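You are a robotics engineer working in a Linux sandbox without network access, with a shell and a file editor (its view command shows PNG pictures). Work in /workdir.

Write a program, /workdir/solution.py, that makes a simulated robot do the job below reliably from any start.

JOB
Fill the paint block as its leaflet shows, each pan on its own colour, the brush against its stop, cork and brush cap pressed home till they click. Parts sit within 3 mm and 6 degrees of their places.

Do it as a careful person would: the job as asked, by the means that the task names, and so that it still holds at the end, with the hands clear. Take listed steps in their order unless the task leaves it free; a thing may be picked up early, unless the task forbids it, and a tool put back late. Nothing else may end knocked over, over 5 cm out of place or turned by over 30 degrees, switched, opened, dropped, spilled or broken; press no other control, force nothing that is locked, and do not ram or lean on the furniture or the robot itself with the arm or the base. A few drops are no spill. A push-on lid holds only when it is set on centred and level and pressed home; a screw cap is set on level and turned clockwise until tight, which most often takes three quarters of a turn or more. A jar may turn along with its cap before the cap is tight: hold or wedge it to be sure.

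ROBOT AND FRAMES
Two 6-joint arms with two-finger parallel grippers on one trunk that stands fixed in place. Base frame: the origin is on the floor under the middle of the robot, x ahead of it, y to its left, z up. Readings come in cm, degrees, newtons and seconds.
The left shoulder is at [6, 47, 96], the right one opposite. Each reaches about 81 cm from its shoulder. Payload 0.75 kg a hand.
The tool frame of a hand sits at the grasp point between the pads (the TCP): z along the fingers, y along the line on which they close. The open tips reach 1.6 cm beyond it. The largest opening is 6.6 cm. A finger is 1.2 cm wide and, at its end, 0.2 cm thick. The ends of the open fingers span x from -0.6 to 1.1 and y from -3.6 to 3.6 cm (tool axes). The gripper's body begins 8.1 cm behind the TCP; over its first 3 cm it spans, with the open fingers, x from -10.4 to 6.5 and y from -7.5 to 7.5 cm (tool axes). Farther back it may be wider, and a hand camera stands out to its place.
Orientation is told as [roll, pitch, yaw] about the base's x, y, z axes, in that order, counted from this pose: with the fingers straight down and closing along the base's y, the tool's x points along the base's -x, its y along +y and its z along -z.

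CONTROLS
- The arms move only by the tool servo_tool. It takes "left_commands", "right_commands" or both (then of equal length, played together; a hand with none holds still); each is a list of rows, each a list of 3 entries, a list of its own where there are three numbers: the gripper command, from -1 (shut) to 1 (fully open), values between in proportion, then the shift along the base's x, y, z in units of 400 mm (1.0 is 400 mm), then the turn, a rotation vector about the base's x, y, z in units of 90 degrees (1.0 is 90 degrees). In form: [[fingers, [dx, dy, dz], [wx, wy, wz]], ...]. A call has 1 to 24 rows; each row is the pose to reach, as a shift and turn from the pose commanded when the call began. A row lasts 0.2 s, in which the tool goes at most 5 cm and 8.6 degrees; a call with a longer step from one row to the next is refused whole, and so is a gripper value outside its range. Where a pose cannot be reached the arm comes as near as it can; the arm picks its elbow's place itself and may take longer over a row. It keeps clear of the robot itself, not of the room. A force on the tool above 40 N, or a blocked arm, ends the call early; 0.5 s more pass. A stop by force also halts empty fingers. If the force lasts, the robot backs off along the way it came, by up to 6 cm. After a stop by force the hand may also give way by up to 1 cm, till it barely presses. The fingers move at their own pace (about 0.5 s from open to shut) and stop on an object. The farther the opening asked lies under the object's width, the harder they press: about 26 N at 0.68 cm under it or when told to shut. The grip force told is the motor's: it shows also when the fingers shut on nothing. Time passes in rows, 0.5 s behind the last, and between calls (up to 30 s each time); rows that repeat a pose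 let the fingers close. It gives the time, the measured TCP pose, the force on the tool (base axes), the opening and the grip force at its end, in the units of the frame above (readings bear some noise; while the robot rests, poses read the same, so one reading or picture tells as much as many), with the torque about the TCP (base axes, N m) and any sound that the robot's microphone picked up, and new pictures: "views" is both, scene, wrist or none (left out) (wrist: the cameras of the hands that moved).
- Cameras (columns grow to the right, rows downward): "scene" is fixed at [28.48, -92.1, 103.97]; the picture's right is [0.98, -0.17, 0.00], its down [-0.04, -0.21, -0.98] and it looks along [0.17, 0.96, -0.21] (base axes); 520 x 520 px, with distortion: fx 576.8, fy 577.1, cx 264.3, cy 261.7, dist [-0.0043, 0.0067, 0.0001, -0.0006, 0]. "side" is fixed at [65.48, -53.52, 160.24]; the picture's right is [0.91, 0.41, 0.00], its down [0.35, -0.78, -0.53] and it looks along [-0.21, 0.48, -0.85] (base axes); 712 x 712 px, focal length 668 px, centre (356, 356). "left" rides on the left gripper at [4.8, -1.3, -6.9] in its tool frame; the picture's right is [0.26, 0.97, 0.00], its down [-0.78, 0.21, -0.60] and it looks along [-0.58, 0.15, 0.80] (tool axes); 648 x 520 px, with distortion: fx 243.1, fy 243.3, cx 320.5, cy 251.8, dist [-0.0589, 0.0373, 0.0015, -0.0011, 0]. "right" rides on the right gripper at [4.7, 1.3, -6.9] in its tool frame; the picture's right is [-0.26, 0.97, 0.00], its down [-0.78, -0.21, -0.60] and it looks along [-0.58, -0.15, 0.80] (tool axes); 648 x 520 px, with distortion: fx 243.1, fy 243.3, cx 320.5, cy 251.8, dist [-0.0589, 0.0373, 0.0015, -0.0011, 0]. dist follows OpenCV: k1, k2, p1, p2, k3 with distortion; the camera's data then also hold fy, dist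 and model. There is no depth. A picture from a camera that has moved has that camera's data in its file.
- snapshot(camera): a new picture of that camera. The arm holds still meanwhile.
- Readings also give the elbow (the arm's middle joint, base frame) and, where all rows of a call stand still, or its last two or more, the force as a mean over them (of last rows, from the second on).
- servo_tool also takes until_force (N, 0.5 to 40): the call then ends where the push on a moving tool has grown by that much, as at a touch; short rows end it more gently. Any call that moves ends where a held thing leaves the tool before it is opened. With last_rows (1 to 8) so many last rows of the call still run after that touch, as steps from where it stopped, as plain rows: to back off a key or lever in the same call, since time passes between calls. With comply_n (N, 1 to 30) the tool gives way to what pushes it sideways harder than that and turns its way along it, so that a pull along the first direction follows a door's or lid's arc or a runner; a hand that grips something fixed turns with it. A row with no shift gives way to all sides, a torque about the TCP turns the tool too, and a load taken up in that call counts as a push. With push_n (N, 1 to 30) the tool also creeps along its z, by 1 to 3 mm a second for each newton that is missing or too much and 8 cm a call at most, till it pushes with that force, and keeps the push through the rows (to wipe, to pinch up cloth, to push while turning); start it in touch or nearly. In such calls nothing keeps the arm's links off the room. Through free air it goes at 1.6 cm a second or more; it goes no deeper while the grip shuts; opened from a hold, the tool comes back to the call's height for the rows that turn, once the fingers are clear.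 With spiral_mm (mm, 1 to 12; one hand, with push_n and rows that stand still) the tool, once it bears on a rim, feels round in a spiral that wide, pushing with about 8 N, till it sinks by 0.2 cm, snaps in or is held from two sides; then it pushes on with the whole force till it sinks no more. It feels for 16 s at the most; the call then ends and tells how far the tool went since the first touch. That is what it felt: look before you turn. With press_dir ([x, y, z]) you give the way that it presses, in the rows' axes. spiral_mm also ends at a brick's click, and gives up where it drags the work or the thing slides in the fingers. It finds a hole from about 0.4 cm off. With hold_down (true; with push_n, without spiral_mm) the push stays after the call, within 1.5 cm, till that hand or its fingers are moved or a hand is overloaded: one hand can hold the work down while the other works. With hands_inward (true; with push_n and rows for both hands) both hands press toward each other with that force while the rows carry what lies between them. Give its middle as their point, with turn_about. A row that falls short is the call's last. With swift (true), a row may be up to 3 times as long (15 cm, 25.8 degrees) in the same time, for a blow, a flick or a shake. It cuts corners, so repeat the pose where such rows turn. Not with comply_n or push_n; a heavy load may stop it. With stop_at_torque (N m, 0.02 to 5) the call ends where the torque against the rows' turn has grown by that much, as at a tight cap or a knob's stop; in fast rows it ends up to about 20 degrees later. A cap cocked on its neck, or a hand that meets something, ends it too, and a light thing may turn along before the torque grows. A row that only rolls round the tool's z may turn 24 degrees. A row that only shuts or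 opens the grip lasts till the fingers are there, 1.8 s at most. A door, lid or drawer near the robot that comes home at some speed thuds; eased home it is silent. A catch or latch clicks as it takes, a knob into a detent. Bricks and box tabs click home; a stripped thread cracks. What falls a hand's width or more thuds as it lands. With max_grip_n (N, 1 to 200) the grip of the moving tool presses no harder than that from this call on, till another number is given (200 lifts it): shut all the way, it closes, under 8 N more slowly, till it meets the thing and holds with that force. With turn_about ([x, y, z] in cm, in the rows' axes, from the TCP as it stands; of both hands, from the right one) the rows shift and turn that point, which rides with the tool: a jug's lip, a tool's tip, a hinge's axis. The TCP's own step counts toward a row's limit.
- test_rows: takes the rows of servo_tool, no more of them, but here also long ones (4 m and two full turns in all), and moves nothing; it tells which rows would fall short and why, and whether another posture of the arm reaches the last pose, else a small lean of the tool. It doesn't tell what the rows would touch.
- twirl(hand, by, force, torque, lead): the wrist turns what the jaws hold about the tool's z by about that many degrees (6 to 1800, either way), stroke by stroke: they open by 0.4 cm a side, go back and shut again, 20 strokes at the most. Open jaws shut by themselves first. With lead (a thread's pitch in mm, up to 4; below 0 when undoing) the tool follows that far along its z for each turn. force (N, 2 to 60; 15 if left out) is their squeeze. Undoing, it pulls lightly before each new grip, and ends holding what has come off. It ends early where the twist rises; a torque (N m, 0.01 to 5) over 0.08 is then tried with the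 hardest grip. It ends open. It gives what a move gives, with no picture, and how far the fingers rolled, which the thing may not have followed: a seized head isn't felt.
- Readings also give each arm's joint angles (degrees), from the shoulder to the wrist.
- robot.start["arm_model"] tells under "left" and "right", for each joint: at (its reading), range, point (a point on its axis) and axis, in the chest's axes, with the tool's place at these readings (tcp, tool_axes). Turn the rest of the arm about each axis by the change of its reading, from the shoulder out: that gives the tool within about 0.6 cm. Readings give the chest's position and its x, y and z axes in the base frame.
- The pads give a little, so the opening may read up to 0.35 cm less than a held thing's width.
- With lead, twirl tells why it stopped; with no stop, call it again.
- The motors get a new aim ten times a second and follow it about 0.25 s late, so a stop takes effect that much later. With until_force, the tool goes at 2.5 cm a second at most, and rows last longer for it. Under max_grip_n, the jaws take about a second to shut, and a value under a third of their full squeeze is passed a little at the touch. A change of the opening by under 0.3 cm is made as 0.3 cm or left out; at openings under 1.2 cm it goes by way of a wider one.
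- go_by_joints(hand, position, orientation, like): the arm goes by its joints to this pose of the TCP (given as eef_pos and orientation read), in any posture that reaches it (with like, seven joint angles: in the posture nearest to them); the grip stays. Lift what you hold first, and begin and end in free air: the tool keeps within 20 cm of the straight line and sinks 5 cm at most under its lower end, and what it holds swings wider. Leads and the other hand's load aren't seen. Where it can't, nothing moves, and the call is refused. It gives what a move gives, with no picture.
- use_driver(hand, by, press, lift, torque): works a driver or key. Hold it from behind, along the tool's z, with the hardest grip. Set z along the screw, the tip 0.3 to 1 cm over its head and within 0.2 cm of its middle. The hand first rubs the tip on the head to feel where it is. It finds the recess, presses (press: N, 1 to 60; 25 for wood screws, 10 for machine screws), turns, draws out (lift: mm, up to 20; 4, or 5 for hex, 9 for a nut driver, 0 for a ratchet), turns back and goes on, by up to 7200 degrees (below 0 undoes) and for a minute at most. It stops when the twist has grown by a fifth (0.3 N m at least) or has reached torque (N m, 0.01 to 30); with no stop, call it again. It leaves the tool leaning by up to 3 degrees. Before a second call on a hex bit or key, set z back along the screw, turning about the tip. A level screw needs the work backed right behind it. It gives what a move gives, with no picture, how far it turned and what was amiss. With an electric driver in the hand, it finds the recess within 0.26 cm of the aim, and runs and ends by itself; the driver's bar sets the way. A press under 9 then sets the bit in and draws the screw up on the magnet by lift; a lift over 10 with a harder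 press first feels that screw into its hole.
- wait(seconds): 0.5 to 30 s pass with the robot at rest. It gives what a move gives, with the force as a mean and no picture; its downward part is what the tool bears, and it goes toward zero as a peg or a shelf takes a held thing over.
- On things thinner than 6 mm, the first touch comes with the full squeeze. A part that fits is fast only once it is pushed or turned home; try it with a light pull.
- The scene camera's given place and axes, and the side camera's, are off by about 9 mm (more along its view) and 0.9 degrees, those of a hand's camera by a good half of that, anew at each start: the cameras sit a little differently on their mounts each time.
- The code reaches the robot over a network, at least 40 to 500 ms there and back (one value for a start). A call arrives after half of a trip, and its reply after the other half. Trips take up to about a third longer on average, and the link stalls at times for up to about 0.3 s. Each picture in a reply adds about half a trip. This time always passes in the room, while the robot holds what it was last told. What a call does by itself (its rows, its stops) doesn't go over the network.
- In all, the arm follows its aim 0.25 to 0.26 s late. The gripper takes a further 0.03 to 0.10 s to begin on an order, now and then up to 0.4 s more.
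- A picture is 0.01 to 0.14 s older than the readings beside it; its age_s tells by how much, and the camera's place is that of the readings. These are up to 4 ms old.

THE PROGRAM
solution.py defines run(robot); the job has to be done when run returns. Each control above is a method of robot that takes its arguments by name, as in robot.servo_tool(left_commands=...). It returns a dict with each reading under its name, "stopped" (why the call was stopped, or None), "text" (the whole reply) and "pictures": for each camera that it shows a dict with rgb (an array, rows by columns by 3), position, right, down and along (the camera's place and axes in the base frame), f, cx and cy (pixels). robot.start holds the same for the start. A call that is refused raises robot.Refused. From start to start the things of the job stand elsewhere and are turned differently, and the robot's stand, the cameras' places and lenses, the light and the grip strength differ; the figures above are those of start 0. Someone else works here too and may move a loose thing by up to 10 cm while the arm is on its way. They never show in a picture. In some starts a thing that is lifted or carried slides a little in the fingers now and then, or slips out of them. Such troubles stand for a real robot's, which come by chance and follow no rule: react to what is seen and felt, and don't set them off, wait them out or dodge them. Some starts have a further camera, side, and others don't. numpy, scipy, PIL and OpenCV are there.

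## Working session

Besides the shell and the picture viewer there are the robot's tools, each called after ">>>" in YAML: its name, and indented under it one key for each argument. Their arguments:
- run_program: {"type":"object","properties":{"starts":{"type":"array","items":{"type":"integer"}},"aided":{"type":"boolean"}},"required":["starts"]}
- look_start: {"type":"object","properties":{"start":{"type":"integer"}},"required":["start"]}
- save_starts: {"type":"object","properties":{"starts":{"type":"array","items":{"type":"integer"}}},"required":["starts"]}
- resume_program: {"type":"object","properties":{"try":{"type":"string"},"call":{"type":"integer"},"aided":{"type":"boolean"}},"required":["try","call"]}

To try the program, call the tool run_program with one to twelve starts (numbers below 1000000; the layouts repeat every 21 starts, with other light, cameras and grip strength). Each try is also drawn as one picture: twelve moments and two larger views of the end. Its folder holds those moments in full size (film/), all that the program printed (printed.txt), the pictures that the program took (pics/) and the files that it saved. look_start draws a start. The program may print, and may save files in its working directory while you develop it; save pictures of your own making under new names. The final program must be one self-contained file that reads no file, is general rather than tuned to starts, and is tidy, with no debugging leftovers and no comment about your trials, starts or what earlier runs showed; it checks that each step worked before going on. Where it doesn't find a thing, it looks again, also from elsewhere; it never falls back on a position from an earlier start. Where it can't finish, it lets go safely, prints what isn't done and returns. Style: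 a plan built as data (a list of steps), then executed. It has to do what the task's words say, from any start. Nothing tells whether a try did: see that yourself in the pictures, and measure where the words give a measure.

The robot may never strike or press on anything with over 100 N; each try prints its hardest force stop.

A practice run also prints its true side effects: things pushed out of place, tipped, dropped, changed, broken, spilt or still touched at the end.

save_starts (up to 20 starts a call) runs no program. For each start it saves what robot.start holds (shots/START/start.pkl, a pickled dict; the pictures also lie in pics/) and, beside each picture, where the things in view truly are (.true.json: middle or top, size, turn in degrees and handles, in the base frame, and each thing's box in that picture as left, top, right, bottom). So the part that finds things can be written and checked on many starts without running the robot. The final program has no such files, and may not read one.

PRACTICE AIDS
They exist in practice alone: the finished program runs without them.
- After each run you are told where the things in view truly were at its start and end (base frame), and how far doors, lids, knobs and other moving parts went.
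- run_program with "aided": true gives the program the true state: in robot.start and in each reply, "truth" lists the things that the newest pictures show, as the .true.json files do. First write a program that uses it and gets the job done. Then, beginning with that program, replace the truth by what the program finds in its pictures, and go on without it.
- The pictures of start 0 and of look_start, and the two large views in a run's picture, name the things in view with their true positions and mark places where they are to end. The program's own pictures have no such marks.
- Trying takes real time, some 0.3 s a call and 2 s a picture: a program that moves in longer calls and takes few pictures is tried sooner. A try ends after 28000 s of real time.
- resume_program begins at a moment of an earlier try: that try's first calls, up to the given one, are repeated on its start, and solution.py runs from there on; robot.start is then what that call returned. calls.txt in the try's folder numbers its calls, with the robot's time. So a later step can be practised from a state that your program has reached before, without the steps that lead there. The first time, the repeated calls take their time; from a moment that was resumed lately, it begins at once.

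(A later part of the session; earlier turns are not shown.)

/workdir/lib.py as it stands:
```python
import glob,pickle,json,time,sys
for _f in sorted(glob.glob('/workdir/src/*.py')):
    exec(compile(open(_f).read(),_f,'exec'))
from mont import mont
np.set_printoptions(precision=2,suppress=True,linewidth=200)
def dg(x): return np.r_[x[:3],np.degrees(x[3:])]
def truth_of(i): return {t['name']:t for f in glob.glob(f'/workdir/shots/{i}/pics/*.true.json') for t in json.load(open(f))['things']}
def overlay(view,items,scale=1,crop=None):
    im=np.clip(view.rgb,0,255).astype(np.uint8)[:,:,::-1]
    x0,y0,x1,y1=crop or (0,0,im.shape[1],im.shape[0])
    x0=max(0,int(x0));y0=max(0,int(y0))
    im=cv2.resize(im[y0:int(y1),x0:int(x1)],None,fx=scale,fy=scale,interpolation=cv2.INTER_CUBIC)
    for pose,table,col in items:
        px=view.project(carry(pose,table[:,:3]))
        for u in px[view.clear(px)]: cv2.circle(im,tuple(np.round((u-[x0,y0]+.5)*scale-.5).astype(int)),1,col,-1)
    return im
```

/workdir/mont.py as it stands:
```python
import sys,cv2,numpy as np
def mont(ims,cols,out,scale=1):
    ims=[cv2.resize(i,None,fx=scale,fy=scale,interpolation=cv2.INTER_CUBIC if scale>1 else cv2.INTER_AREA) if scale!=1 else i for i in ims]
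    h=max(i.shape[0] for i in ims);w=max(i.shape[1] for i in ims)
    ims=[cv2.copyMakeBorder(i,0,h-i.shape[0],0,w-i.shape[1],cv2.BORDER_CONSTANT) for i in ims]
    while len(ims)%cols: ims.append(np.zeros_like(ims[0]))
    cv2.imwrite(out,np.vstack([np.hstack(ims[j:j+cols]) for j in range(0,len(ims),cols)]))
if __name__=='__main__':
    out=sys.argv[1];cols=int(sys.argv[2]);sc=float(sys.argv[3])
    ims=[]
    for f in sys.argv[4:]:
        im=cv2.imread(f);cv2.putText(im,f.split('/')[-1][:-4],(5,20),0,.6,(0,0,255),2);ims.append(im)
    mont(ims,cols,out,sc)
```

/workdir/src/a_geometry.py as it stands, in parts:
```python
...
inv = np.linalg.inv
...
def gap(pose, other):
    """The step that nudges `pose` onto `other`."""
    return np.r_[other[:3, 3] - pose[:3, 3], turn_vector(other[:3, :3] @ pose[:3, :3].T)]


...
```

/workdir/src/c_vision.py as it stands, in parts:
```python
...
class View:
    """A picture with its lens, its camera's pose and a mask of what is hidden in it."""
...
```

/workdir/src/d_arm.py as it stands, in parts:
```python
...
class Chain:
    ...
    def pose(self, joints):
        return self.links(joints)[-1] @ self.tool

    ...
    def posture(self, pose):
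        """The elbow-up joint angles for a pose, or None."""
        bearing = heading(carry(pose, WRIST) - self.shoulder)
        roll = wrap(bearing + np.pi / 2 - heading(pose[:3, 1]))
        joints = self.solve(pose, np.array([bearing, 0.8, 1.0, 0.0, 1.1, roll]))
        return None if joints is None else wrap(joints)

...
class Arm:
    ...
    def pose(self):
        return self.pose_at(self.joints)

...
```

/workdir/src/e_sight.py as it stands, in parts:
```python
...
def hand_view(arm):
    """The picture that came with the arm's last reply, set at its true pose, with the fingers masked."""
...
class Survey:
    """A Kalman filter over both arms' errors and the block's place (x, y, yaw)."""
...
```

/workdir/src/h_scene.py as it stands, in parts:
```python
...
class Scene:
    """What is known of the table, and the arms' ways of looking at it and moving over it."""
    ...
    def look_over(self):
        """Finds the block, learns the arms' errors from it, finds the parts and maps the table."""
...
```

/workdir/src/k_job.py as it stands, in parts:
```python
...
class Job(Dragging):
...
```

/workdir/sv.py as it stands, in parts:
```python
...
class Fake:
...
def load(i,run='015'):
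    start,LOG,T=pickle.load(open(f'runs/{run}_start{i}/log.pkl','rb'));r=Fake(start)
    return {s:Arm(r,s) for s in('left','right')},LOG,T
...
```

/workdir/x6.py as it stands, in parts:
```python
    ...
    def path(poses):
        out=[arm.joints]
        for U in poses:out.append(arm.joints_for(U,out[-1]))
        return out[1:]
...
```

View /workdir/runs/017_start26/film.png

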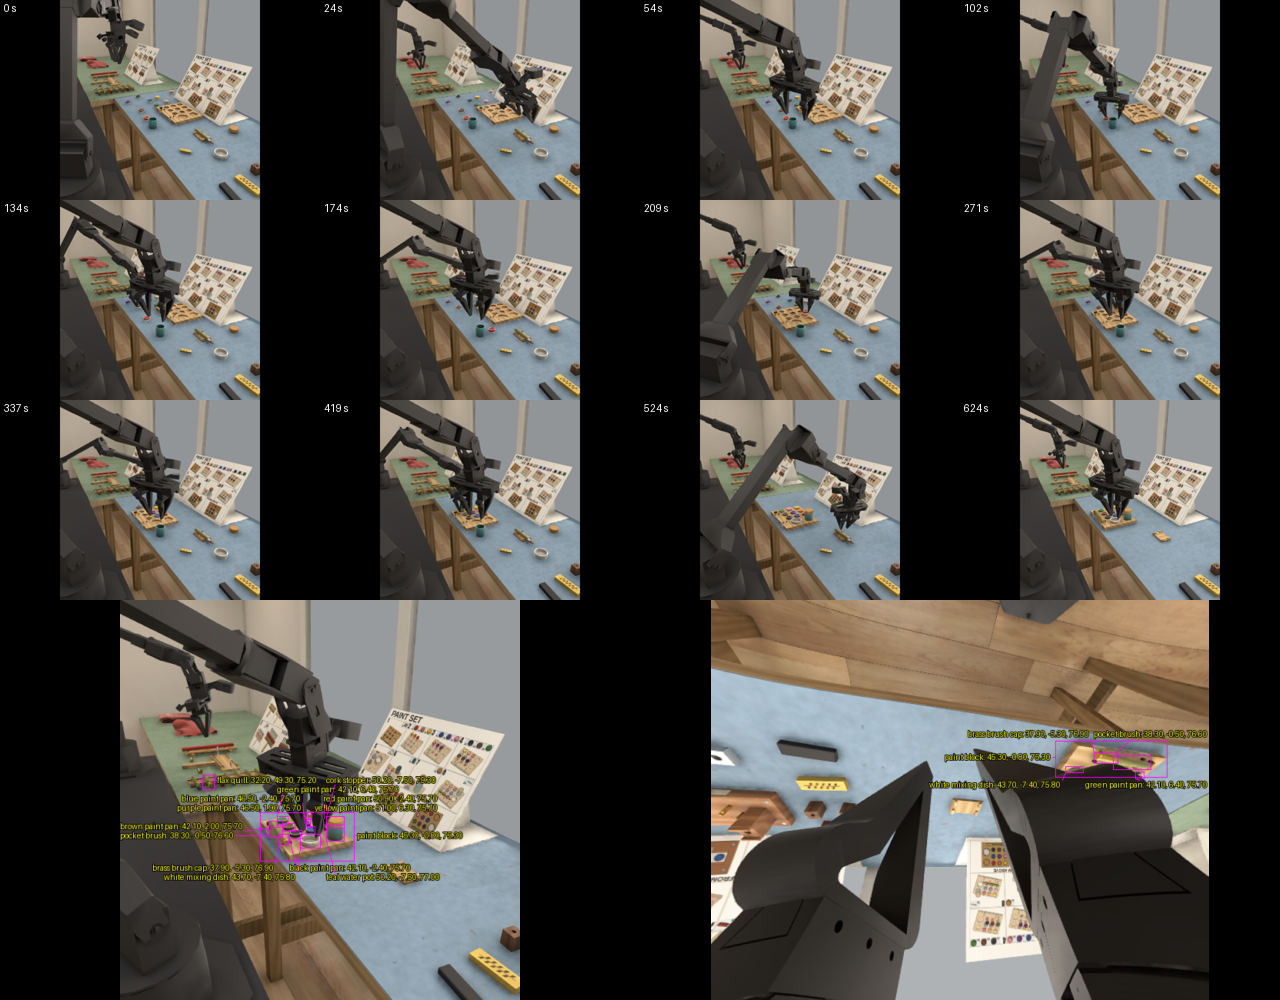

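```bash
cd /workdir && grep -v "^\[10\]" runs/017_start25/dev.txt | sed -n '1,125p' | grep -v "guide\|seated\|picked\|feel" | cut -c1-330
```

```text
[0] == look over the table t 1
[19] block [ 55.84  -6.51 -99.2 ] front 25.75 {'red': [43.4, 10.5], 'orange': [64.9, 22.3], 'yellow': [64.8, 14.8], 'blue': [59.2, 16.6], 'purple': [47.8, 15.7], 'pink': [63.5, 9.3], 'black': [47.0, 21.5], 'brown': [48.0, 28.5], 'green': [52.1, 12.6], 'dish': [39.1, -4.0], 'pot': [52.6, -20.8], 'cork': [55.4, -31.8], 'brush': [4
[19] == draw the block near t 31
[19] route [[55.8, -6.5, -99.2], [55.8, -4.3, -99.2], [42.8, -2.0, -99.2]] ['dish']
[19] pick dish left at [39.11 -4.01 74.15] lean 9 swerve 0
[20]    block left 0.98/1.00 195 [-0.3   0.13  0.31  0.38 -0.84 -0.16]
[20]    sight dish 1.00 0.98 [39.93 -2.89 74.02] [ 0.8   1.12 -0.14  0.43  0.44  0.  ]
[20] route [[55.7, -6.5, -99.8], [55.7, -4.2, -99.8], [42.8, -2.0, -99.7]] ['dish']
[20] pick dish left at [39.92 -2.89 74.02] lean 9 swerve 0
[21]    block left 1.00/1.00 213 [-0.11 -0.05  0.12  0.25 -0.31  0.26]
[21]    sight dish 1.00 1.00 [39.88 -2.94 74.03] [-0.04 -0.05  0.01 -0.04  0.14 -0.  ]
[25]    block left 0.90/0.96 198 [-0.52 -0.43  0.24 -0.17  0.07  0.46]
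[28]    block left 0.91/0.97 265 [-0.35  0.28  0.15 -0.09  0.14 -0.22]
[28]    sight dish 1.00 0.98 [40.07 15.79 74.17] [-0.07  0.06  0.02  0.38  0.18  0.  ]
[28]    put down
[28] route [[55.3, -7.1, -99.5], [55.3, -4.6, -99.5], [42.8, -2.0, -99.5]] []
[28] stroke left [-5.41 -1.41  1.21] lean 30 6.1 [ 55.3   -4.57 -99.46]
[29]    block left 0.95/0.98 313 [ 0.34  0.57 -0.1   0.37 -0.06  0.02]
[35]    block left 0.96/0.98 331 [-0.17  0.22 -0.08  0.24 -0.    0.32]
[35] route [[54.8, -4.9, -99.9], [54.8, -4.9, -99.9], [42.8, -2.0, -99.7]] []
[35] stroke left [-5.22 -1.22  1.29] lean 20 6.1 [ 42.75  -2.   -99.75]
[36]    block left 0.98/0.99 317 [-0.15  0.08  0.06  0.1   0.11 -0.12]
[42]    block left 0.97/0.99 355 [-0.   -0.08 -0.07  0.47 -0.19 -0.1 ]
[42] route [[43.1, -2.0, -100.1], [43.1, -2.0, -100.1], [42.8, -2.0, -99.7]] []
[42] == seat the red pan t 35
[42] pick red left at [43.43 10.46 73.92] lean 24 swerve -30
[43]    block left 0.94/0.95 231 [ 0.3   0.06 -0.09  0.39 -0.47  0.19]
[43]    sight red 1.00 0.95 [44.29 11.09 74.01] [ 0.87  0.63  0.09  0.54 -0.78 -0.  ]
[47]    block left 0.89/0.98 171 [-0.31  0.16  0.01  0.36  0.08 -0.21]
[52]    block left 0.94/0.99 174 [ 0.15 -0.19 -0.07  0.38  0.01 -0.14]
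[52] == seat the orange pan t 36
[52] pick orange left at [64.94 22.34 73.96] lean 18 swerve 0
[53]    block left 0.00/0.00 0 [-0.8   1.16  0.   -0.   -0.    0.  ]
[53]    sight orange 0.99 0.68 [64.19 21.97 73.87] [-0.73 -0.36 -0.09 -0.25 -0.08 -0.  ]
[57]    block left 0.88/0.99 191 [-0.26  0.07  0.15  0.06  0.37  0.01]
[62]    block left 0.91/1.00 184 [ 0.08 -0.02  0.01  0.26  0.25 -0.  ]
[62] == seat the yellow pan t 37
[62] pick yellow left at [64.78 14.84 73.99] lean 15 swerve 0
[63]    block left 0.00/0.00 0 [-0.8   1.16  0.   -0.    0.   -0.  ]
[63]    sight yellow 0.94 0.53 [64.01 14.38 73.96] [-0.75 -0.45 -0.03 -0.11 -0.36 -0.  ]
[67]    block left 0.87/0.95 143 [-0.26  0.01  0.22 -0.04  0.5   0.  ]
[72]    block left 0.85/0.94 150 [ 0.09 -0.1   0.08  0.11  0.46 -0.05]
[72] == seat the blue pan t 37
[72] pick blue left at [59.21 16.62 73.95] lean 18 swerve 0
[73]    block left 0.00/0.00 0 [-0.8   1.16  0.    0.   -0.   -0.  ]
[73]    sight blue 1.00 0.95 [58.91 16.31 73.91] [-0.29 -0.3  -0.04  0.09 -0.25 -0.  ]
[77]    block left 0.86/1.00 242 [ 0.27  0.15  0.    0.33 -0.16 -0.05]
[82]    block left 0.86/0.99 248 [ 0.06 -0.09 -0.02  0.35 -0.15 -0.03]
[82] == seat the purple pan t 38
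[82] pick purple left at [47.78 15.72 73.93] lean 9 swerve 0
[83]    block left 0.81/0.86 74 [-0.75 -0.19  0.38 -0.28  0.72 -0.22]
[83]    sight purple 0.99 0.98 [47.63 15.76 74.07] [-0.15  0.05  0.14  0.22 -0.14 -0.  ]
[87]    block left 0.85/0.97 249 [0.52 0.53 0.11 0.02 0.09 0.37]
[92]    block left 0.88/0.98 243 [ 0.04 -0.09  0.04  0.09  0.03 -0.05]
[92] == seat the pink pan t 39
[92] pick pink left at [63.55  9.33 73.97] lean 18 swerve 0
[93]    block left 0.00/0.00 0 [-0.8   1.17  0.    0.    0.   -0.  ]
[93]    sight pink 0.89 0.83 [63.07  8.83 73.9 ] [-0.46 -0.5  -0.07  0.06 -0.76 -0.  ]
[97]    block left 0.86/0.92 196 [-0.12 -0.08  0.07  0.03  0.11 -0.02]
[102]    block left 0.78/0.88 173 [ 0.03  0.02  0.03  0.22 -0.04  0.19]
[102] == seat the black pan t 39
[102] pick black left at [47.   21.47 73.89] lean 9 swerve 0
[103]    block left 0.68/0.68 25 [-1.13  2.47  1.19 -1.74  0.86 -0.3 ]
[103]    sight black 1.00 0.99 [46.89 21.26 74.02] [-0.1  -0.2   0.13  0.08 -0.48 -0.  ]
[107]    block left 0.87/0.98 246 [ 0.2   0.25  0.06  0.08 -0.26 -0.02]
[112]    block left 0.89/0.97 266 [ 0.02 -0.1  -0.02  0.13 -0.2   0.02]
[112] == seat the brown pan t 40
[112] pick brown left at [48.04 28.49 73.91] lean 9 swerve 0
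[113]    block left 0.00/0.00 0 [-1.   -0.69  0.   -0.    0.    0.  ]
[113]    sight brown 1.00 0.99 [48.2  28.66 73.95] [ 0.17  0.18  0.04 -0.14 -0.25 -0.  ]
[117]    block left 0.91/0.97 197 [-0.16  0.    0.03 -0.07 -0.06 -0.  ]
[122]    block left 0.88/0.98 231 [ 0.06 -0.1  -0.02  0.07 -0.27 -0.06]
[122] == seat the green pan t 41
[122] pick green left at [52.16 12.6  73.95] lean 9 swerve 0
[123]    block left 0.73/0.87 62 [-0.51  0.06  0.37 -0.91 -0.19  0.36]
[123]    sight green 1.00 0.99 [52.51 13.1  73.99] [ 0.36  0.5   0.04 -0.8  -0.4   0.01]
[127]    block left 0.81/0.95 140 [ 0.37  0.02  0.12 -0.16 -0.06  0.05]
[132]    block left 0.77/0.92 188 [ 0.01 -0.04  0.03  0.09 -0.14 -0.03]
[132] == seat the dish t 41
[132] pick dish left at [40.07 15.79 74.17] lean 24 swerve 10
[133]    block left 0.70/0.85 80 [-0.46 -0.44  0.   -0.23  0.29 -0.13]
[133]    sight dish 1.00 0.94 [40.08 15.11 73.98] [ 0.01 -0.68 -0.2  -0.23  0.32 -0.  ]
[137]    block left 0.80/0.91 107 [ 1.19  0.64 -0.04  0.13 -1.06  0.06]
[138]    block left 0.78/0.94 111 [-0.07  0.05 -0.05  0.04 -1.03  0.08]
```

```bash
cd /workdir && for i in 22 23 24 25 26 27 28 30 32 33; do grep -h "end block" runs/017_start$i/dev.txt; done; python - <<'E'
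from lib import *
for i in (22,23,24,25,26,27,28,30,32,33):
    s=pickle.load(open(f'runs/017_start{i}/state.pkl','rb'))
    print(i,s[0]*[1,1,57.3])
    for e in s[3]:print('    ',np.degrees(e[:6]).round(1),dg(e[6:12]).round(2),dg(e[12:]).round(2))
E
```

```text
[228] end block [ 46.66   2.29 -91.3 ]
[210] end block [ 46.14   0.07 -97.39]
[272] end block [ 45.36   3.65 -89.37]
[177] end block [  41.74   -4.34 -100.43]
[231] end block [ 45.37  -1.44 -89.98]
[235] end block [ 46.     1.28 -93.66]
[250] end block [ 46.38   1.57 -91.17]
[282] end block [ 47.23  -5.64 -83.71]
[233] end block [ 44.99  -2.88 -78.1 ]
[216] end block [ 46.19   1.81 -89.48]
22 [ 57.08   0.4  -90.52]
     [ 0.6 -0.1 -0.1 -2.5  0.3 -1.8] [ 0.16 -0.03  0.05 -0.27 -0.07  0.17] [ 0.19 -0.32 -0.14  0.16  0.11  0.01]
     [ 1.9  0.4 -0.2 -6.1 -1.2 -0.8] [-0.02 -0.   -0.16 -0.02 -0.5   0.06] [-0.2   0.32 -0.26 -0.21 -0.17  0.01]
23 [ 54.79   2.6  -97.43]
     [-2.1  0.  -0.   6.7  0.7 -0.4] [ 0.14  0.09  0.04 -0.01 -0.28 -0.04] [ 0.24  0.3  -0.19 -0.25 -0.31  0.01]
     [ 0.   0.   0.1  0.3 -0.9 -2.7] [ 0.05  0.02 -0.03  0.31 -0.15 -0.21] [-0.22 -0.32 -0.17  0.18 -0.05  0.01]
24 [ 58.3    0.64 -89.35]
     [ 0.2 -0.1 -0.1 -0.7  1.5  1.9] [ 0.12  0.19 -0.01  0.08  0.11 -0.2 ] [ 0.23 -0.25 -0.2  -0.13  0.12  0.  ]
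     [ 1.   0.4 -0.8 -3.3  1.4 -4.5] [ 0.06  0.01  0.12 -0.11  0.11 -0.34] [-0.23  0.24 -0.16  0.07  0.08  0.  ]
25 [ 55.84  -6.51 -99.2 ]
     [ 11.1   5.6  -1.8   1.   -1.5 -22.1] [  1.48  -0.35   0.77  -0.21   0.66 -22.82] [ 6.54  2.24  1.49 -3.36 -2.69 -0.34]
     [-6.5 -0.7  6.7 -1.5 -1.2 26.1] [  3.99   1.29   3.47   3.07  -1.09 -19.  ] [-6.49 -2.05  2.59  3.92 -2.93 -0.27]
26 [ 59.09  -2.84 -89.45]
     [-1.5 -0.4  0.2  4.9  1.4 -2.3] [-0.07  0.15  0.03 -0.11 -0.01  0.08] [ 0.1   0.07 -0.1  -0.14  0.23  0.  ]
     [ 0.6  0.4  0.  -2.   0.8  1.2] [ 0.14  0.05 -0.02  0.14 -0.37  0.16] [-0.1  -0.06 -0.22  0.   -0.49 -0.  ]
27 [ 57.35  -6.8  -92.29]
     [-0.7  0.3 -0.1  2.2  0.4  1.9] [ 0.03  0.13  0.11 -0.12 -0.16 -0.15] [ 0.04 -0.03 -0.07 -0.24 -0.21  0.  ]
     [ 0.5  0.2 -0.4 -1.8  0.9 -0.3] [ 0.04  0.   -0.04  0.27 -0.27 -0.03] [-0.04  0.03 -0.24  0.19  0.07 -0.  ]
28 [ 58.76  -8.17 -88.41]
     [ 0.7 -0.1 -0.1 -2.5  0.6  1.3] [ 0.01  0.14  0.09 -0.09 -0.16 -0.09] [ 0.03 -0.25 -0.22 -0.05  0.07  0.  ]
     [ 0.3  0.  -0.2 -0.8 -0.3 -1. ] [ 0.1  -0.01  0.    0.09  0.01 -0.06] [-0.04  0.24 -0.21  0.08 -0.02  0.  ]
30 [ 55.65  -6.96 -83.85]
     [-0.6  0.7  0.1  2.3 -1.3 -1.3] [ 0.16 -0.07  0.05  0.07 -0.1   0.04] [ 0.07  0.15 -0.05 -0.31 -0.68 -0.  ]
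     [ 0.4  0.2 -0.5 -1.5 -0.4 -1.5] [ 0.07  0.03  0.1   0.03 -0.01 -0.09] [-0.08 -0.16 -0.07 -0.13 -0.02 -0.  ]
32 [50.83 -7.44 20.3 ]
     [ 0.7  0.6  0.1 -1.5  0.5  1.6] [-0.01  0.11  0.14 -0.06 -0.36 -0.14] [ 0.06 -0.23  0.03  0.23 -0.64 -0.  ]
     [ 0.8  0.3  0.2 -3.5  0.9 -0.8] [ 0.08 -0.01  0.13  0.22 -0.12 -0.02] [-0.07  0.25 -0.05 -0.31 -0.42 -0.01]
33 [ 56.9    0.45 -89.8 ]
     [-1.2 -0.1 -0.1  2.8  2.4  0.3] [ 0.09  0.12  0.13 -0.09 -0.06 -0.13] [ 0.73  0.39 -0.04 -0.19  0.1   0.02]
     [-0.5 -0.  -0.1  2.7 -3.8  1.4] [ 0.09  0.12  0.04  0.15 -0.22  0.08] [-0.74 -0.43  0.09 -0.07  0.21  0.01]
```

```bash
cd /workdir && grep  "^\[1[0-9]\]" runs/017_start25/dev.txt | sed -n '30,80p' | cut -c1-200; ls runs/017_start25 runs/017_start25/pics | head -50
```

```text
[10]    block right 0.40/0.48 207 [ 2.42 -1.38 -0.    0.47  2.95 -0.79]
[10]    block right 1.00/1.00 147 [ 0.86  0.3  -0.    0.51  0.59 -0.86]
[10]    block right 0.34/0.43 199 [-1.46 -1.74  0.42  0.27  0.77 -0.92]
[19] block [ 55.84  -6.51 -99.2 ] front 25.75 {'red': [43.4, 10.5], 'orange': [64.9, 22.3], 'yellow': [64.8, 14.8], 'blue': [59.2, 16.6], 'purple': [47.8, 15.7], 'pink': [63.5, 9.3], 'black': [47.0, 2
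[19] == draw the block near t 31
[19] route [[55.8, -6.5, -99.2], [55.8, -4.3, -99.2], [42.8, -2.0, -99.2]] ['dish']
[19] pick dish left at [39.11 -4.01 74.15] lean 9 swerve 0
runs/017_start25:
calls.txt
dev.txt
film
film.png
keep.pkl
moves.pkl
pics
printed.txt
solution.py
state.pkl

runs/017_start25/pics:
000_left.json
000_left.png
000_right.json
000_right.png
000_scene.json
000_scene.png
000_side.json
000_side.png
002_left.json
002_left.png
004_left.json
004_left.png
005_left.json
005_left.png
007_left.json
007_left.png
010_right.json
010_right.png
011_right.json
011_right.png
013_right.json
013_right.png
014_right.json
014_right.png
016_right.json
016_right.png
018_right.json
018_right.png
019_right.json
019_right.png
021_right.json
021_right.png
024_left.json
024_left.png
026_left.json
026_left.png
027_left.json
```

```bash
cd /workdir && cat sv.py lib.py; cat runs/017_start25/pics/002_left.json; head -c 600 runs/017_start25/calls.txt
```

```text
from lib import *
class Fake:
    def __init__(s,start):s.start=start
def load(i,run='015'):
    start,LOG,T=pickle.load(open(f'runs/{run}_start{i}/log.pkl','rb'));r=Fake(start)
    return {s:Arm(r,s) for s in('left','right')},LOG,T
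STARTS=[11,14,18,7,8,10,13,26,22,24,36]
if __name__=='__main__':
    A,LOG,T=load(7)
    mont([r['pictures'][s]['rgb'][:,:,::-1].copy() for t,s,r in LOG if t=='survey'],4,'my/g1.png',.6)
def calibrated(i):
    A,LOG,T=load(i);views=[]
    for t,s,r in LOG:
        a=A[s];a.note(r)
        if a.mount is a.drawn_mount:a.mount,_=find_mount(a,View(r['pictures'][s]))
        v=hand_view(a);v.arm=a;v.tag=t;views.append(v)
    v,f=search_block([v for v in views if v.tag=='survey']);S=Survey(list(A.values()),place_of(v.pose@f.pose))
    for v in views:
        v.pose=v.arm.pose_at(v.joints)@v.arm.mount
        f=fit_block(v,S.block,slack=2.)
        if f.share<.85:
            p=spot_block(v);p[2]=S.place[2]
            if norm(p-S.place)<8:f=fit_block(v,block_at(p),slack=2.)
        if f.share>.85 and f.count>150:S.update(v.arm,v,f)
    for v in views:v.pose=v.arm.pose_at(v.joints)@v.arm.mount
    return A,S,views,T
NAMES={**{c:c+' paint pan' for c in PAINT},'dish':'white mixing dish','pot':'teal water pot','cork':'cork stopper','brush':'pocket brush','cap':'brass brush cap'}
def cached(i):
    import os
    f=f'my/cal{i}.pkl'
    if not os.path.exists(f):
        A,S,views,T=calibrated(i)
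        pickle.dump((S.place,[(dict(rgb=v.rgb.astype(np.uint8),f=v.focal[0],fy=v.focal[1],cx=v.centre[0],cy=v.centre[1],dist=v.dist,right=v.pose[:3,0],down=v.pose[:3,1],along=v.pose[:3,2],position=v.pose[:3,3]),v.hidden,v.tag) for v in views],T),open(f,'wb'))
    place,vs,T=pickle.load(open(f,'rb'));views=[]
    for d,h,t in vs:v=View(d);v.hidden=h;v.tag=t;views.append(v)
    return place,views,T
import glob,pickle,json,time,sys
for _f in sorted(glob.glob('/workdir/src/*.py')):
    exec(compile(open(_f).read(),_f,'exec'))
from mont import mont
np.set_printoptions(precision=2,suppress=True,linewidth=200)
def dg(x): return np.r_[x[:3],np.degrees(x[3:])]
def truth_of(i): return {t['name']:t for f in glob.glob(f'/workdir/shots/{i}/pics/*.true.json') for t in json.load(open(f))['things']}
def overlay(view,items,scale=1,crop=None):
    im=np.clip(view.rgb,0,255).astype(np.uint8)[:,:,::-1]
    x0,y0,x1,y1=crop or (0,0,im.shape[1],im.shape[0])
    x0=max(0,int(x0));y0=max(0,int(y0))
    im=cv2.resize(im[y0:int(y1),x0:int(x1)],None,fx=scale,fy=scale,interpolation=cv2.INTER_CUBIC)
    for pose,table,col in items:
        px=view.project(carry(pose,table[:,:3]))
        for u in px[view.clear(px)]: cv2.circle(im,tuple(np.round((u-[x0,y0]+.5)*scale-.5).astype(int)),1,col,-1)
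    return im
{"position": [33.45, 26.62, 96.82], "right": [-0.2509, 0.9659, -0.064], "down": [0.6414, 0.2154, 0.7364], "along": [0.725, 0.1437, -0.6735], "f": 243.1, "cx": 320.5, "cy": 251.8, "fy": 243.3, "dist": [-0.0589, 0.0373, 0.0015, -0.0011, 0], "model": "radial", "age_s": 0.039}1 3.8 s servo_tool
2 6.5 s servo_tool
3 9.3 s servo_tool
4 12.4 s servo_tool
5 14.7 s servo_tool
6 18.9 s servo_tool
7 21.4 s servo_tool
8 24.1 s servo_tool
9 27.7 s servo_tool
10 30.2 s servo_tool
11 39.5 s servo_tool
12 42.8 s servo_tool
13 47.7 s servo_tool
14 51.0 s servo_tool
15 55.3 s servo_tool
16 60.3 s servo_tool
17 63.6 s servo_tool
18 68.1 s servo_tool
19 70.7 s servo_tool
20 95.0 s servo_tool
21 97.5 s servo_tool
22 99.5 s servo_tool
23 101.5 s servo_tool
24 103.3 s servo_tool
25 107.8 s servo_tool
26 110.2 s servo_tool
27 112.0 s servo_tool
28 113.8 s servo_tool
29 118.2 s servo_t
```

```bash
cd /workdir && cat > rp.py <<'E'
# offline replay of the look-over from a run's pictures
from sv import *
import os
def pics(run,i):
    out=[]
    for f in sorted(glob.glob(f'runs/{run}_start{i}/pics/*.json')):
        n,side=os.path.basename(f)[:-5].split('_')
        if int(n)>0 and side in('left','right'):out.append((int(n),side,f))
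    return out
def loadpic(f):
    d=json.load(open(f));d['rgb']=cv2.imread(f[:-5]+'.png')[:,:,::-1].copy();return d
class Replay(Job):
    def __init__(s,run,i):
        start=pickle.load(open(f'runs/{run}_start{i}/state.pkl','rb'))[4]
        super().__init__(Fake(start));s.pics=pics(run,i)
        s.moves={m['n']:m for m in pickle.load(open(f'runs/{run}_start{i}/moves.pkl','rb'))}
    def travel(s,arm,goal,alone=True,look=False):
        n,side,f=s.pics.pop(0);assert side==arm.side,(n,side)
        d=loadpic(f);arm.reply={'pictures':{side:d},f'{side}_grip_width':6.61}
        arm.joints=arm.chain.posture(View(d).pose@inv(arm.drawn_mount));s.n=n
    def view_from(s,arm,*a,**k):
        s.travel(arm,None);return hand_view(arm)
if __name__=='__main__':
    run=sys.argv[1]
    up=Survey.update
    def update(s,view,fit):
        d=dg(gap(s.block,view.pose@fit.pose));r=up(s,view,fit);print('  ',view.arm.side,f'{fit.share:.2f}',fit.sought,d,r,np.round(getattr(s,'chi',0),1));return r
    Survey.update=update
    for i in map(int,sys.argv[2:]):
        print(i);j=Replay(run,i);t=time.time()
        if os.environ.get('FAST'):
            import builtins;Job.map_table=lambda *a:None;globals()['find_parts']=lambda *a:{}
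            Scene.look_over.__globals__['find_parts']=lambda *a:{}
        j.look_over();print(j.survey.place*[1,1,57.3],time.time()-t)
        for a in j.arms:e=a.errors;print('    ',np.degrees(e[:6]).round(1),dg(e[6:12]).round(2),dg(e[12:]).round(2),dg(gap(a.drawn_mount,a.mount)))
E
FAST=1 python rp.py 017 25 22
```

```text
25
   left 0.96 403 [0.   0.   0.06 1.82 0.1  0.  ] None 0
   left 0.94 232 [-0.41  0.05 -0.07  0.14 -0.1   0.06] None 0
   left 0.94 335 [ 0.03  0.05 -0.02  0.18 -0.06  0.09] None 0
   right 0.96 350 [-1.09  0.09 -0.13 -0.34  0.67  1.72] None 0
   right 0.96 406 [ 0.06 -0.04 -0.14 -0.32 -0.09 -0.22] None 0
   right 0.96 393 [ 0.04 -0.09  0.07 -0.04 -0.07 -0.03] None 0
   right 0.96 406 [ 0.64 -2.96  0.01 -0.14  0.01 -0.15] None 0
   right 0.96 390 [-0.83 -2.81  0.52  0.35 -0.37  0.04] None 0
   left 0.98 421 [-0.53 -2.11 -0.24  0.76 -0.26  0.54] None 0
   left 0.98 374 [-0.52 -1.35 -0.15  0.12  0.48 -0.02] None 0
   left 0.98 399 [ 1.24 -0.63  0.06  0.83  0.02 -1.26] None 0
   left 0.98 410 [-0.13 -0.09 -0.05  0.21 -0.43  0.01] None 0
[ 55.8   -6.52 -99.24] 8.547231435775757
     [ 11.1   5.6  -1.8   1.   -1.5 -22.1] [  1.47  -0.35   0.79  -0.21   0.63 -22.77] [ 6.55  2.27  1.47 -3.37 -2.71 -0.34] [ 0.03 -0.44 -0.46 -0.26  0.1   0.05]
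     [-6.4 -0.7  6.7 -1.5 -1.2 25.9] [  3.99   1.28   3.48   3.11  -1.04 -18.68] [-6.49 -2.08  2.55  3.91 -2.97 -0.28] [ 0.21 -0.48 -0.11  0.05 -0.02  0.19]
22
   left 0.96 387 [ 0.    0.   -0.   -2.98  1.69 -0.05] None 0
   left 0.94 319 [ 0.03  0.36 -0.06  0.44  0.01  0.09] None 0
   right 0.96 365 [-0.18 -1.76 -0.75  3.28  5.31 -5.27] None 0
   right 1.00 218 [ 0.01 -0.35 -0.09 -0.46  0.05 -0.05] None 0
   right 0.97 416 [ 0.26 -0.18 -0.01 -0.06 -0.4  -0.3 ] None 0
   right 0.98 384 [-0.03 -0.16  0.04  0.08  0.14 -0.12] None 0
   right 0.97 372 [-0.    0.    0.01  0.02 -0.05 -0.07] None 0
   right 0.96 398 [-0.01 -0.02 -0.    0.01 -0.02 -0.01] None 0
   left 0.97 423 [-0.06 -0.1   0.03 -0.05  0.2  -0.05] None 0
   left 0.97 381 [-0.    0.04  0.02 -0.03  0.02 -0.01] None 0
   left 0.96 364 [-0.04 -0.02 -0.02 -0.   -0.03  0.06] None 0
   left 0.98 396 [0.   0.   0.01 0.07 0.09 0.03] None 0
[ 57.08   0.4  -90.53] 8.222049474716187
     [ 0.6 -0.1 -0.1 -2.5  0.3 -1.8] [ 0.16 -0.02  0.07 -0.26 -0.05  0.17] [ 0.2  -0.32 -0.15  0.16  0.11  0.01] [-0.91  0.06  1.11 -0.03 -0.02 -0.28]
     [ 1.9  0.4 -0.2 -6.1 -1.2 -0.8] [-0.03 -0.01 -0.15 -0.02 -0.49  0.06] [-0.2   0.32 -0.27 -0.21 -0.17  0.01] [-0.2  -0.05  0.39  0.06 -0.47  0.24]
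```

```bash
cd /workdir && python - <<'E'
from rp import *
P=pics('017',25)[:16]
mont([cv2.putText(cv2.imread(f[:-5]+'.png'),str(n),(10,40),0,1.2,(0,0,255),2) for n,s,f in P[6:15]],3,'my/g1.png',.7)
E
```

```text
(no output)
```

View /workdir/my/g1.png

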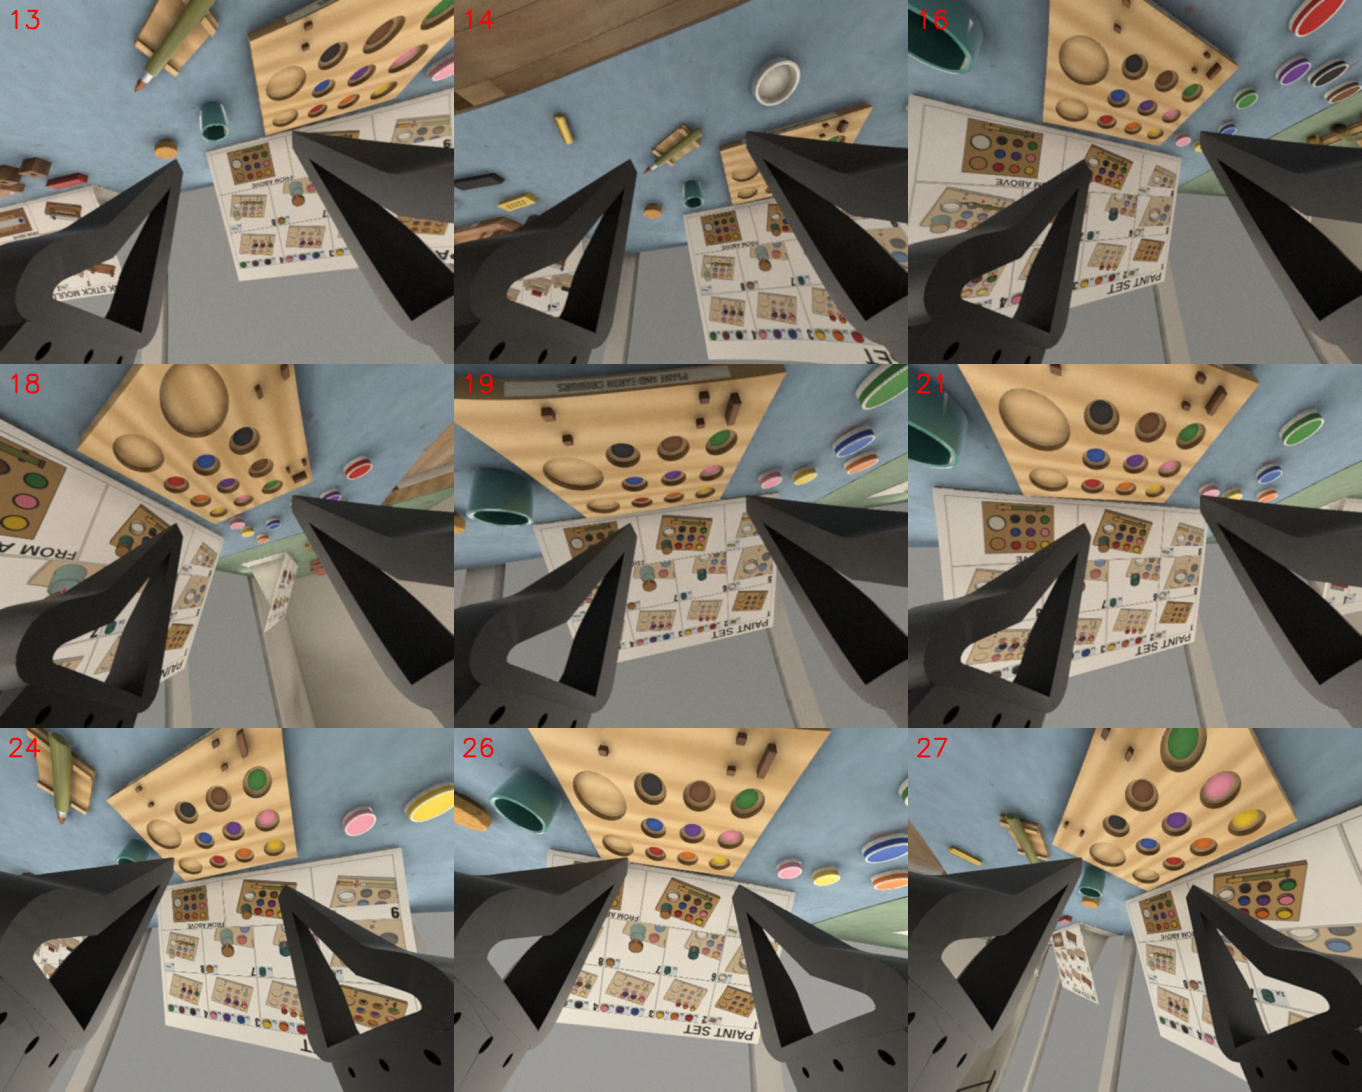

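```bash
cd /workdir && for i in 22 23 24 26 27 28 30 32 33; do echo "--- $i"; grep -h "LOST\|TROUBLE\|FOUND\|note\|picked False" runs/017_start$i/dev.txt | grep -v "heard: snap'\]" | cut -c1-200; done
```

```text
--- 22
[135]    LOST dish
[135]    picked False 6.6 
[159] TROUBLE the cork is not between the fingers ['act', 'cork', 'insert', 'fetch', '_pick', 'pick']
[161]    LOST cork
[161]    picked False 5.61 
[201]    FOUND BLOCK [46.69  2.35 -1.59]
[205]    FOUND BLOCK [46.68  2.35 -1.59]
--- 23
--- 24
[180] TROUBLE the pot doesn't sit in its well ['act', 'seat']
[241]    note ['right hand out of reach, approached as far as the arm can: row 6 (row 6: the arm would meet the other arm; short by 0.4 cm and 0.0 degrees)'] None
[241]    note ['right hand out of reach, approached as far as the arm can: row 6 (row 6: the arm would meet the other arm; short by 0.4 cm and 0.0 degrees)'] None
[242]    note ['right hand out of reach, approached as far as the arm can: row 1 (row 1: the arm would meet the other arm; short by 0.8 cm and 1.0 degrees)'] None
[242]    note ['right hand out of reach, approached as far as the arm can: row 1 (row 1: the arm would meet the other arm; short by 0.8 cm and 1.0 degrees)'] None
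[244]    note ['heard: thud, thud'] None
[247] TROUBLE the cap doesn't click home ['act', 'cap_brush']
[252]    LOST cap
[252] TROUBLE the cap has moved ['act', 'cap_brush', 'find_mouth']
[267] TROUBLE the cap is out of reach ['act', 'cap_brush', 'fetch', 'set_aside']
[270] TROUBLE the cap is out of reach ['act', 'cap_brush', 'fetch', 'set_aside']
--- 26
--- 27
[77]    LOST yellow
[77]    picked False 4.45 
--- 28
[71]    LOST purple
[227]    FOUND BLOCK [46.33  1.6  -1.59]
--- 30
[87]    LOST pink
[87]    picked False 4.43 
[116]    FOUND BLOCK [46.7  -5.   -1.47]
[207]    note ['stopped in row 12 (right hand): the held thing left the tool; the commanded pose is now the measured one'] stopped in row 12 (right hand): the held thing left the tool; the commanded p
[207] TROUBLE the right arm stopped: stopped in row 12 (right hand): the held thing left the tool; the commanded pose is now the measured one ['act', 'cap_brush', 'bring', 'travel', '_follow', 'follow
[220]    FOUND BLOCK [47.19 -5.59 -1.46]
[224]    FOUND BLOCK [47.18 -5.6  -1.46]
[228]    FOUND BLOCK [47.2  -5.61 -1.46]
[228] TROUBLE the cap doesn't come over its place ['act', 'cap_brush', 'bring']
[242]    FOUND BLOCK [47.21 -5.58 -1.46]
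[246]    FOUND BLOCK [47.2  -5.6  -1.46]
[250]    FOUND BLOCK [47.21 -5.59 -1.46]
[250] TROUBLE the cap doesn't come over its place ['act', 'cap_brush', 'bring']
--- 32
--- 33
[150]    LOST cap
```

```bash
cd /workdir && for i in 22 23 27 28 30 32 33; do echo "--- $i"; sed -n '/== lay/,$p' runs/017_start$i/dev.txt | grep  "guide\|seated\|feel\|heard\|press" | sed "s/, ('left'.*//; s/array//g" | uniq | cut -c1-300; done
```

```text
--- 22
[186]    feel brush 0.91 [-0.02 -0.   -0.13  0.    0.91  0.05]
[190]    guide swerve -147 [0.77 0.02 0.42] F[-1 -2  0] | [0.43 0.17 0.28] F[-1 -1  1] | [-0.15  0.03 -0.  ] F[-4 -6  1] | [-0.4   0.19 -0.05] F[-1 -4  2]
[192]    seated? brush 0.88 0.84 [ 0.14  0.25 -0.06  1.28 -0.02  0.72]
[199]    feel cap 0.96 [-0.08  0.06 -0.07  0.   -3.11 -1.25]
[203]    feel cap 0.93 [ 0.01 -0.   -0.02  0.   -0.06  0.21]
[207]    feel cap 0.94 [-0.01 -0.01 -0.03  0.   -1.75  0.37]
[212]    press [('left', ([ -0.,  -0., -15.]), ([40.1 , 10.87, 75.64]), [5.5, -6.6, 10.4])]
[218]    guide swerve -144 [4.74 0.26 0.13] F[0 0 1] | [3.06 0.18 0.14] F[-2 -3  1] | [2.77 0.28 0.77] F[ 3  3 -3] | [1.85 0.42 0.44] F[-3 -4  0] | [1.72 0.25 0.11] F[ 0 -1  4] | [ 1.42  0.37 -0.1 ] F[ -6 -12   6]
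[219]    press [('right', ([ 0.,  3., -1.]), ([40.03, -5.01, 75.94]), [-0.3, -9.9, 3.9])
[220]    press [('right', ([ 0.,  6., -1.]), ([39.47, -4.05, 75.97]), [2.4, -9.9, 0.4])
[221]    note ['heard: snap'] None
[221]    press [('right', ([ 0.,  8., -1.]), ([39.39, -3.36, 76.21]), [1.0, -17.1, 2.8])
[222]    press [('right', ([0., 0., 0.]), ([39.36, -3.24, 76.13]), [-0.2, -3.7, -1.0])
[225]    press [('left', ([0., 0., 0.]), ([39.91, 11.23, 75.64]), [-0.8, 1.1, 1.1])]
--- 23
[175]    feel brush 0.72 [-0.04 -0.04 -0.13  0.   -2.04  0.04]
[179]    guide swerve -153 [ 0.81 -0.18  0.25] F[ 4  6 -2] | [0.52 0.1  0.21] F[-4 -4  1] | [-0.21  0.09  0.17] F[-4 -5  0] | [-0.26  0.09  0.06] F[-5 -8  3]
[181]    seated? brush 0.78 0.75 [ 0.1   0.24 -0.14  1.78 -0.23  0.09]
[189]    feel cap 1.00 [-0.22 -0.02 -0.05 -0.   -2.87  1.05]
[194]    press [('left', ([ -0.,  -0., -15.]), ([40.5 ,  9.21, 75.67]), [6.7, -8.2, 10.4])]
[200]    guide swerve -150 [ 4.56 -0.04 -0.2 ] F[ 4  3 -2] | [ 3.23  0.12 -0.09] F[-2 -3  1] | [2.96 0.17 0.47] F[ 0  1 -3] | [1.94 0.02 0.59] F[-2 -3  1] | [1.33 0.04 0.09] F[-4 -4  2] | [ 1.23  0.02 -0.13] F[ -8 -10   5]
[201]    press [('right', ([ 0.,  3., -1.]), ([38.53, -5.33, 76.13]), [-2.2, -5.9, -0.2])
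[202]    note ['heard: snap'] None
[202]    press [('right', ([ 1.,  6., -1.]), ([38.48, -4.49, 76.21]), [-0.4, -10.5, 0.8])
[203]    press [('right', ([0., 0., 0.]), ([38.56, -4.46, 76.24]), [-3.4, -5.2, 0.0])
[206]    press [('left', ([0., 0., 0.]), ([40.33,  9.39, 75.67]), [1.1, -2.2, 0.5])]
--- 27
[199]    feel brush 0.91 [-0.05  0.01 -0.09 -0.    1.04  0.04]
[203]    guide swerve -150 [0.51 0.06 0.71] F[-1 -1  1] | [0.41 0.17 0.25] F[-3 -2  1] | [-0.2  -0.03  0.02] F[-3 -5  1] | [-0.2   0.05 -0.07] F[-6 -8  2]
[205]    seated? brush 0.78 0.73 [ 0.01  0.22 -0.11  1.42 -0.09  0.24]
[213]    feel cap 0.89 [-0.02  0.01 -0.23  0.    1.68  0.37]
[218]    press [('left', ([ -0.,  -0., -15.]), ([39.68, 10.13, 75.69]), [5.5, -7.1, 10.3])]
[224]    guide swerve -147 [ 4.82 -0.19 -0.17] F[-3 -4  2] | [ 3.17  0.05 -0.17] F[-4 -4  2] | [2.7  0.09 0.63] F[ 3  4 -2] | [1.86 0.01 0.46] F[-3 -5  0] | [1.4  0.17 0.15] F[-4 -6  3] | [ 1.07  0.03 -0.23] F[-4 -6  0]
[225]    press [('right', ([ 0.,  3., -1.]), ([38.88, -5.02, 75.93]), [-0.1, -3.1, 2.1])
[226]    press [('right', ([ 0.,  6., -1.]), ([38.69, -4.33, 75.93]), [0.0, -9.8, -0.4])
[227]    note ['heard: snap'] None
[227]    press [('right', ([ 1.,  8., -1.]), ([38.67, -3.87, 75.95]), [-1.1, -19.0, 1.8])
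[228]    press [('right', ([0., 0., 0.]), ([38.7 , -3.79, 75.9 ]), [-1.7, -1.4, -0.9])
[231]    press [('left', ([0., 0., 0.]), ([39.42, 10.52, 75.69]), [1.7, -0.2, 1.1])]
--- 28
[212]    feel brush 0.92 [ 0.03  0.01  0.01 -0.    0.84 -0.28]
[216]    guide swerve -147 [0.6  0.12 0.54] F[-6 -5  0] | [ 0.6  -0.03  0.17] F[-2 -2  2] | [-0.18 -0.02  0.04] F[-5 -7  1] | [-0.19  0.05 -0.08] F[-5 -9  2]
[218]    seated? brush 0.68 0.66 [ 0.08  0.21 -0.06  1.12 -0.02  0.19]
[225]    feel cap 0.94 [-0.1   0.   -0.28  0.   -4.54  0.12]
[229]    feel cap 0.96 [-0.01 -0.01 -0.03 -0.   -1.85 -0.02]
[234]    press [('left', ([ -0.,  -0., -15.]), ([39.78, 10.11, 75.69]), [6.3, -6.8, 11.4])]
[240]    guide swerve -144 [4.72 0.16 0.17] F[1 1 1] | [3.19 0.08 0.03] F[-3 -4  0] | [ 2.76 -0.07  0.49] F[ 0  0 -2] | [1.74 0.02 0.48] F[-3 -5  1] | [1.46 0.13 0.18] F[-3 -4  1] | [ 1.19  0.08 -0.01] F[ -6 -10   4]
[241]    press [('right', ([ 0.,  3., -1.]), ([39.62, -5.41, 75.89]), [-3.4, -11.0, 1.3])
[242]    press [('right', ([ 0.,  6., -1.]), ([39.29, -4.4 , 76.03]), [0.7, -8.8, 0.5])
[243]    note ['heard: snap'] None
[243]    press [('right', ([ 0.,  8., -1.]), ([39.24, -3.74, 76.24]), [-2.1, -18.4, 1.2])
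[244]    press [('right', ([0., 0., 0.]), ([39.29, -3.7 , 76.27]), [0.7, -0.1, -1.0])
[247]    press [('left', ([0., 0., 0.]), ([39.57, 10.3 , 75.72]), [0.5, -0.2, 0.8])]
--- 30
[193]    feel brush 0.93 [-0.09  0.   -0.09 -0.   -0.2  -0.22]
[197]    guide swerve -133 [ 0.57 -0.17  0.5 ] F[0 0 2] | [ 0.66 -0.01  0.07] F[-4 -2  0] | [-0.23  0.18  0.08] F[-4 -4  1] | [-0.3   0.16 -0.01] F[3 2 8]
[199]    seated? brush 0.80 0.76 [ 0.1   0.22 -0.02  1.15  0.13  0.58]
[218]    feel cap 0.94 [-0.08  0.   -0.09 -0.   -5.31  0.25]
[222]    feel cap 0.85 [-0.01  0.    0.01 -0.   -0.04 -0.01]
[226]    feel cap 0.90 [ 0.02  0.   -0.1  -0.   -1.55  0.3 ]
[230]    feel cap 0.92 [ 0.01 -0.01 -0.16 -0.   -4.77 -0.05]
[240]    feel cap 0.90 [ 0.02  0.   -0.17  0.   -7.26 -0.51]
[244]    feel cap 0.96 [-0.01  0.    0.01  0.    1.15  0.28]
[248]    feel cap 0.94 [-0.    0.   -0.01 -0.   -0.43  0.57]
[252]    feel cap 0.90 [ 0.03 -0.02 -0.14 -0.   -2.92 -0.39]
[262]    feel cap 0.77 [-0.08 -0.   -0.13 -0.   -4.02  0.28]
[267]    press [('left', ([ -0.,  -0., -15.]), ([39.61,  2.03, 75.7 ]), [5.2, -6.3, 12.4])]
[273]    guide swerve -130 [ 4.49  0.17 -0.17] F[ 4  3 -2] | [ 3.67  0.29 -0.19] F[-2 -5  5] | [ 2.45 -0.27  0.27] F[ 4  4 -4] | [1.87 0.08 0.51] F[-3 -2  1] | [ 1.38 -0.05 -0.08] F[0 0 1] | [ 1.26  0.01 -0.08] F[-5 -7  4]
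[274]    press [('right', ([-0.,  3., -1.]), ([ 41.  , -12.77,  75.85]), [1.4, -4.0, -0.4])
[275]    note ['heard: snap'] None
[275]    press [('right', ([-1.,  6., -1.]), ([ 40.83, -12.15,  75.93]), [2.3, -13.2, -0.7])
[276]    press [('right', ([0., 0., 0.]), ([ 40.89, -12.1 ,  75.92]), [-1.0, -2.1, -0.7])
[279]    press [('left', ([0., 0., 0.]), ([39.33,  2.45, 75.68]), [0.4, -1.1, 1.6])]
--- 32
[199]    feel brush 0.90 [ 0.08 -0.02  0.1  -0.    0.02  0.02]
[203]    guide swerve -130 [ 0.54 -0.03  0.58] F[0 1 1] | [ 0.64 -0.06  0.09] F[-3 -3  2] | [-0.13 -0.    0.1 ] F[-3 -5  1] | [-0.31  0.23  0.05] F[-5 -6  5]
[205]    seated? brush 0.89 0.85 [ 0.07  0.23 -0.02  1.06  0.22  0.45]
[213]    feel cap 0.95 [-0.08 -0.05 -0.07 -0.   -3.64  1.66]
[217]    press [('left', ([ -0.,  -0., -15.]), ([36.62,  4.01, 75.71]), [5.2, -7.7, 10.4])]
[223]    guide swerve -127 [4.62 0.22 0.  ] F[ 4  3 -2] | [3.09 0.14 0.04] F[-1 -2  1] | [2.86 0.23 0.62] F[ 2  0 -3] | [1.88 0.1  0.55] F[-2 -3  0] | [1.49 0.27 0.14] F[-3 -3  3] | [ 1.35  0.28 -0.05] F[-5 -8  3]
[224]    press [('right', ([-1.,  3., -1.]), ([ 40.03, -11.2 ,  76.06]), [1.3, -6.8, -0.2])
[225]    press [('right', ([-1.,  6., -1.]), ([ 39.24, -10.17,  76.1 ]), [2.0, -10.8, 0.3])
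[226]    note ['heard: snap'] None
[226]    press [('right', ([-2.,  8., -1.]), ([39.08, -9.58, 76.27]), [4.3, -18.7, 1.4])
[227]    press [('right', ([0., 0., 0.]), ([39.02, -9.58, 76.18]), [0.3, -0.5, 0.0])
[230]    press [('left', ([0., 0., 0.]), ([36.43,  4.45, 75.72]), [0.5, 0.3, 2.8])]
--- 33
[182]    feel brush 0.93 [-0.07  0.    0.06 -0.    0.88 -0.06]
[186]    guide swerve -145 [0.81 0.04 0.4 ] F[-1  0  2] | [0.62 0.03 0.14] F[-2 -4  1] | [-0.11  0.11  0.03] F[ -6 -10   2] | [-0.23  0.17  0.01] F[-1 -6 11]
[188]    seated? brush 0.88 0.37 [ 0.04  0.05  0.04  1.28  0.01 -0.17]
[196]    feel cap 1.00 [-0.15  0.03  0.06  0.   -2.98  0.09]
[201]    press [('left', ([ -0.,  -0., -15.]), ([39.21, 10.34, 75.7 ]), [5.6, -7.1, 10.7])]
[207]    guide swerve -142 [ 4.74  0.08 -0.26] F[0 1 6] | [3.06 0.14 0.12] F[-5 -3  0] | [ 3.09 -0.12  0.24] F[ 4  4 -2] | [1.86 0.18 0.55] F[-3 -4  1] | [ 1.44 -0.15 -0.11] F[2 0 1] | [ 0.47 -0.11  0.1 ] F[-4 -5  1]
[208]    press [('right', ([-0.,  3., -1.]), ([39.26, -4.21, 76.08]), [2.6, -2.7, 0.6])
[209]    note ['heard: snap'] None
[209]    press [('right', ([-0.,  6., -1.]), ([39.24, -4.05, 76.08]), [0.1, -14.0, 1.0])
[210]    press [('right', ([0., 0., 0.]), ([39.21, -3.97, 76.08]), [2.0, 4.5, -0.5])
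[213]    press [('left', ([0., 0., 0.]), ([39.08, 10.61, 75.71]), [-2.0, 2.3, 4.0])]
```

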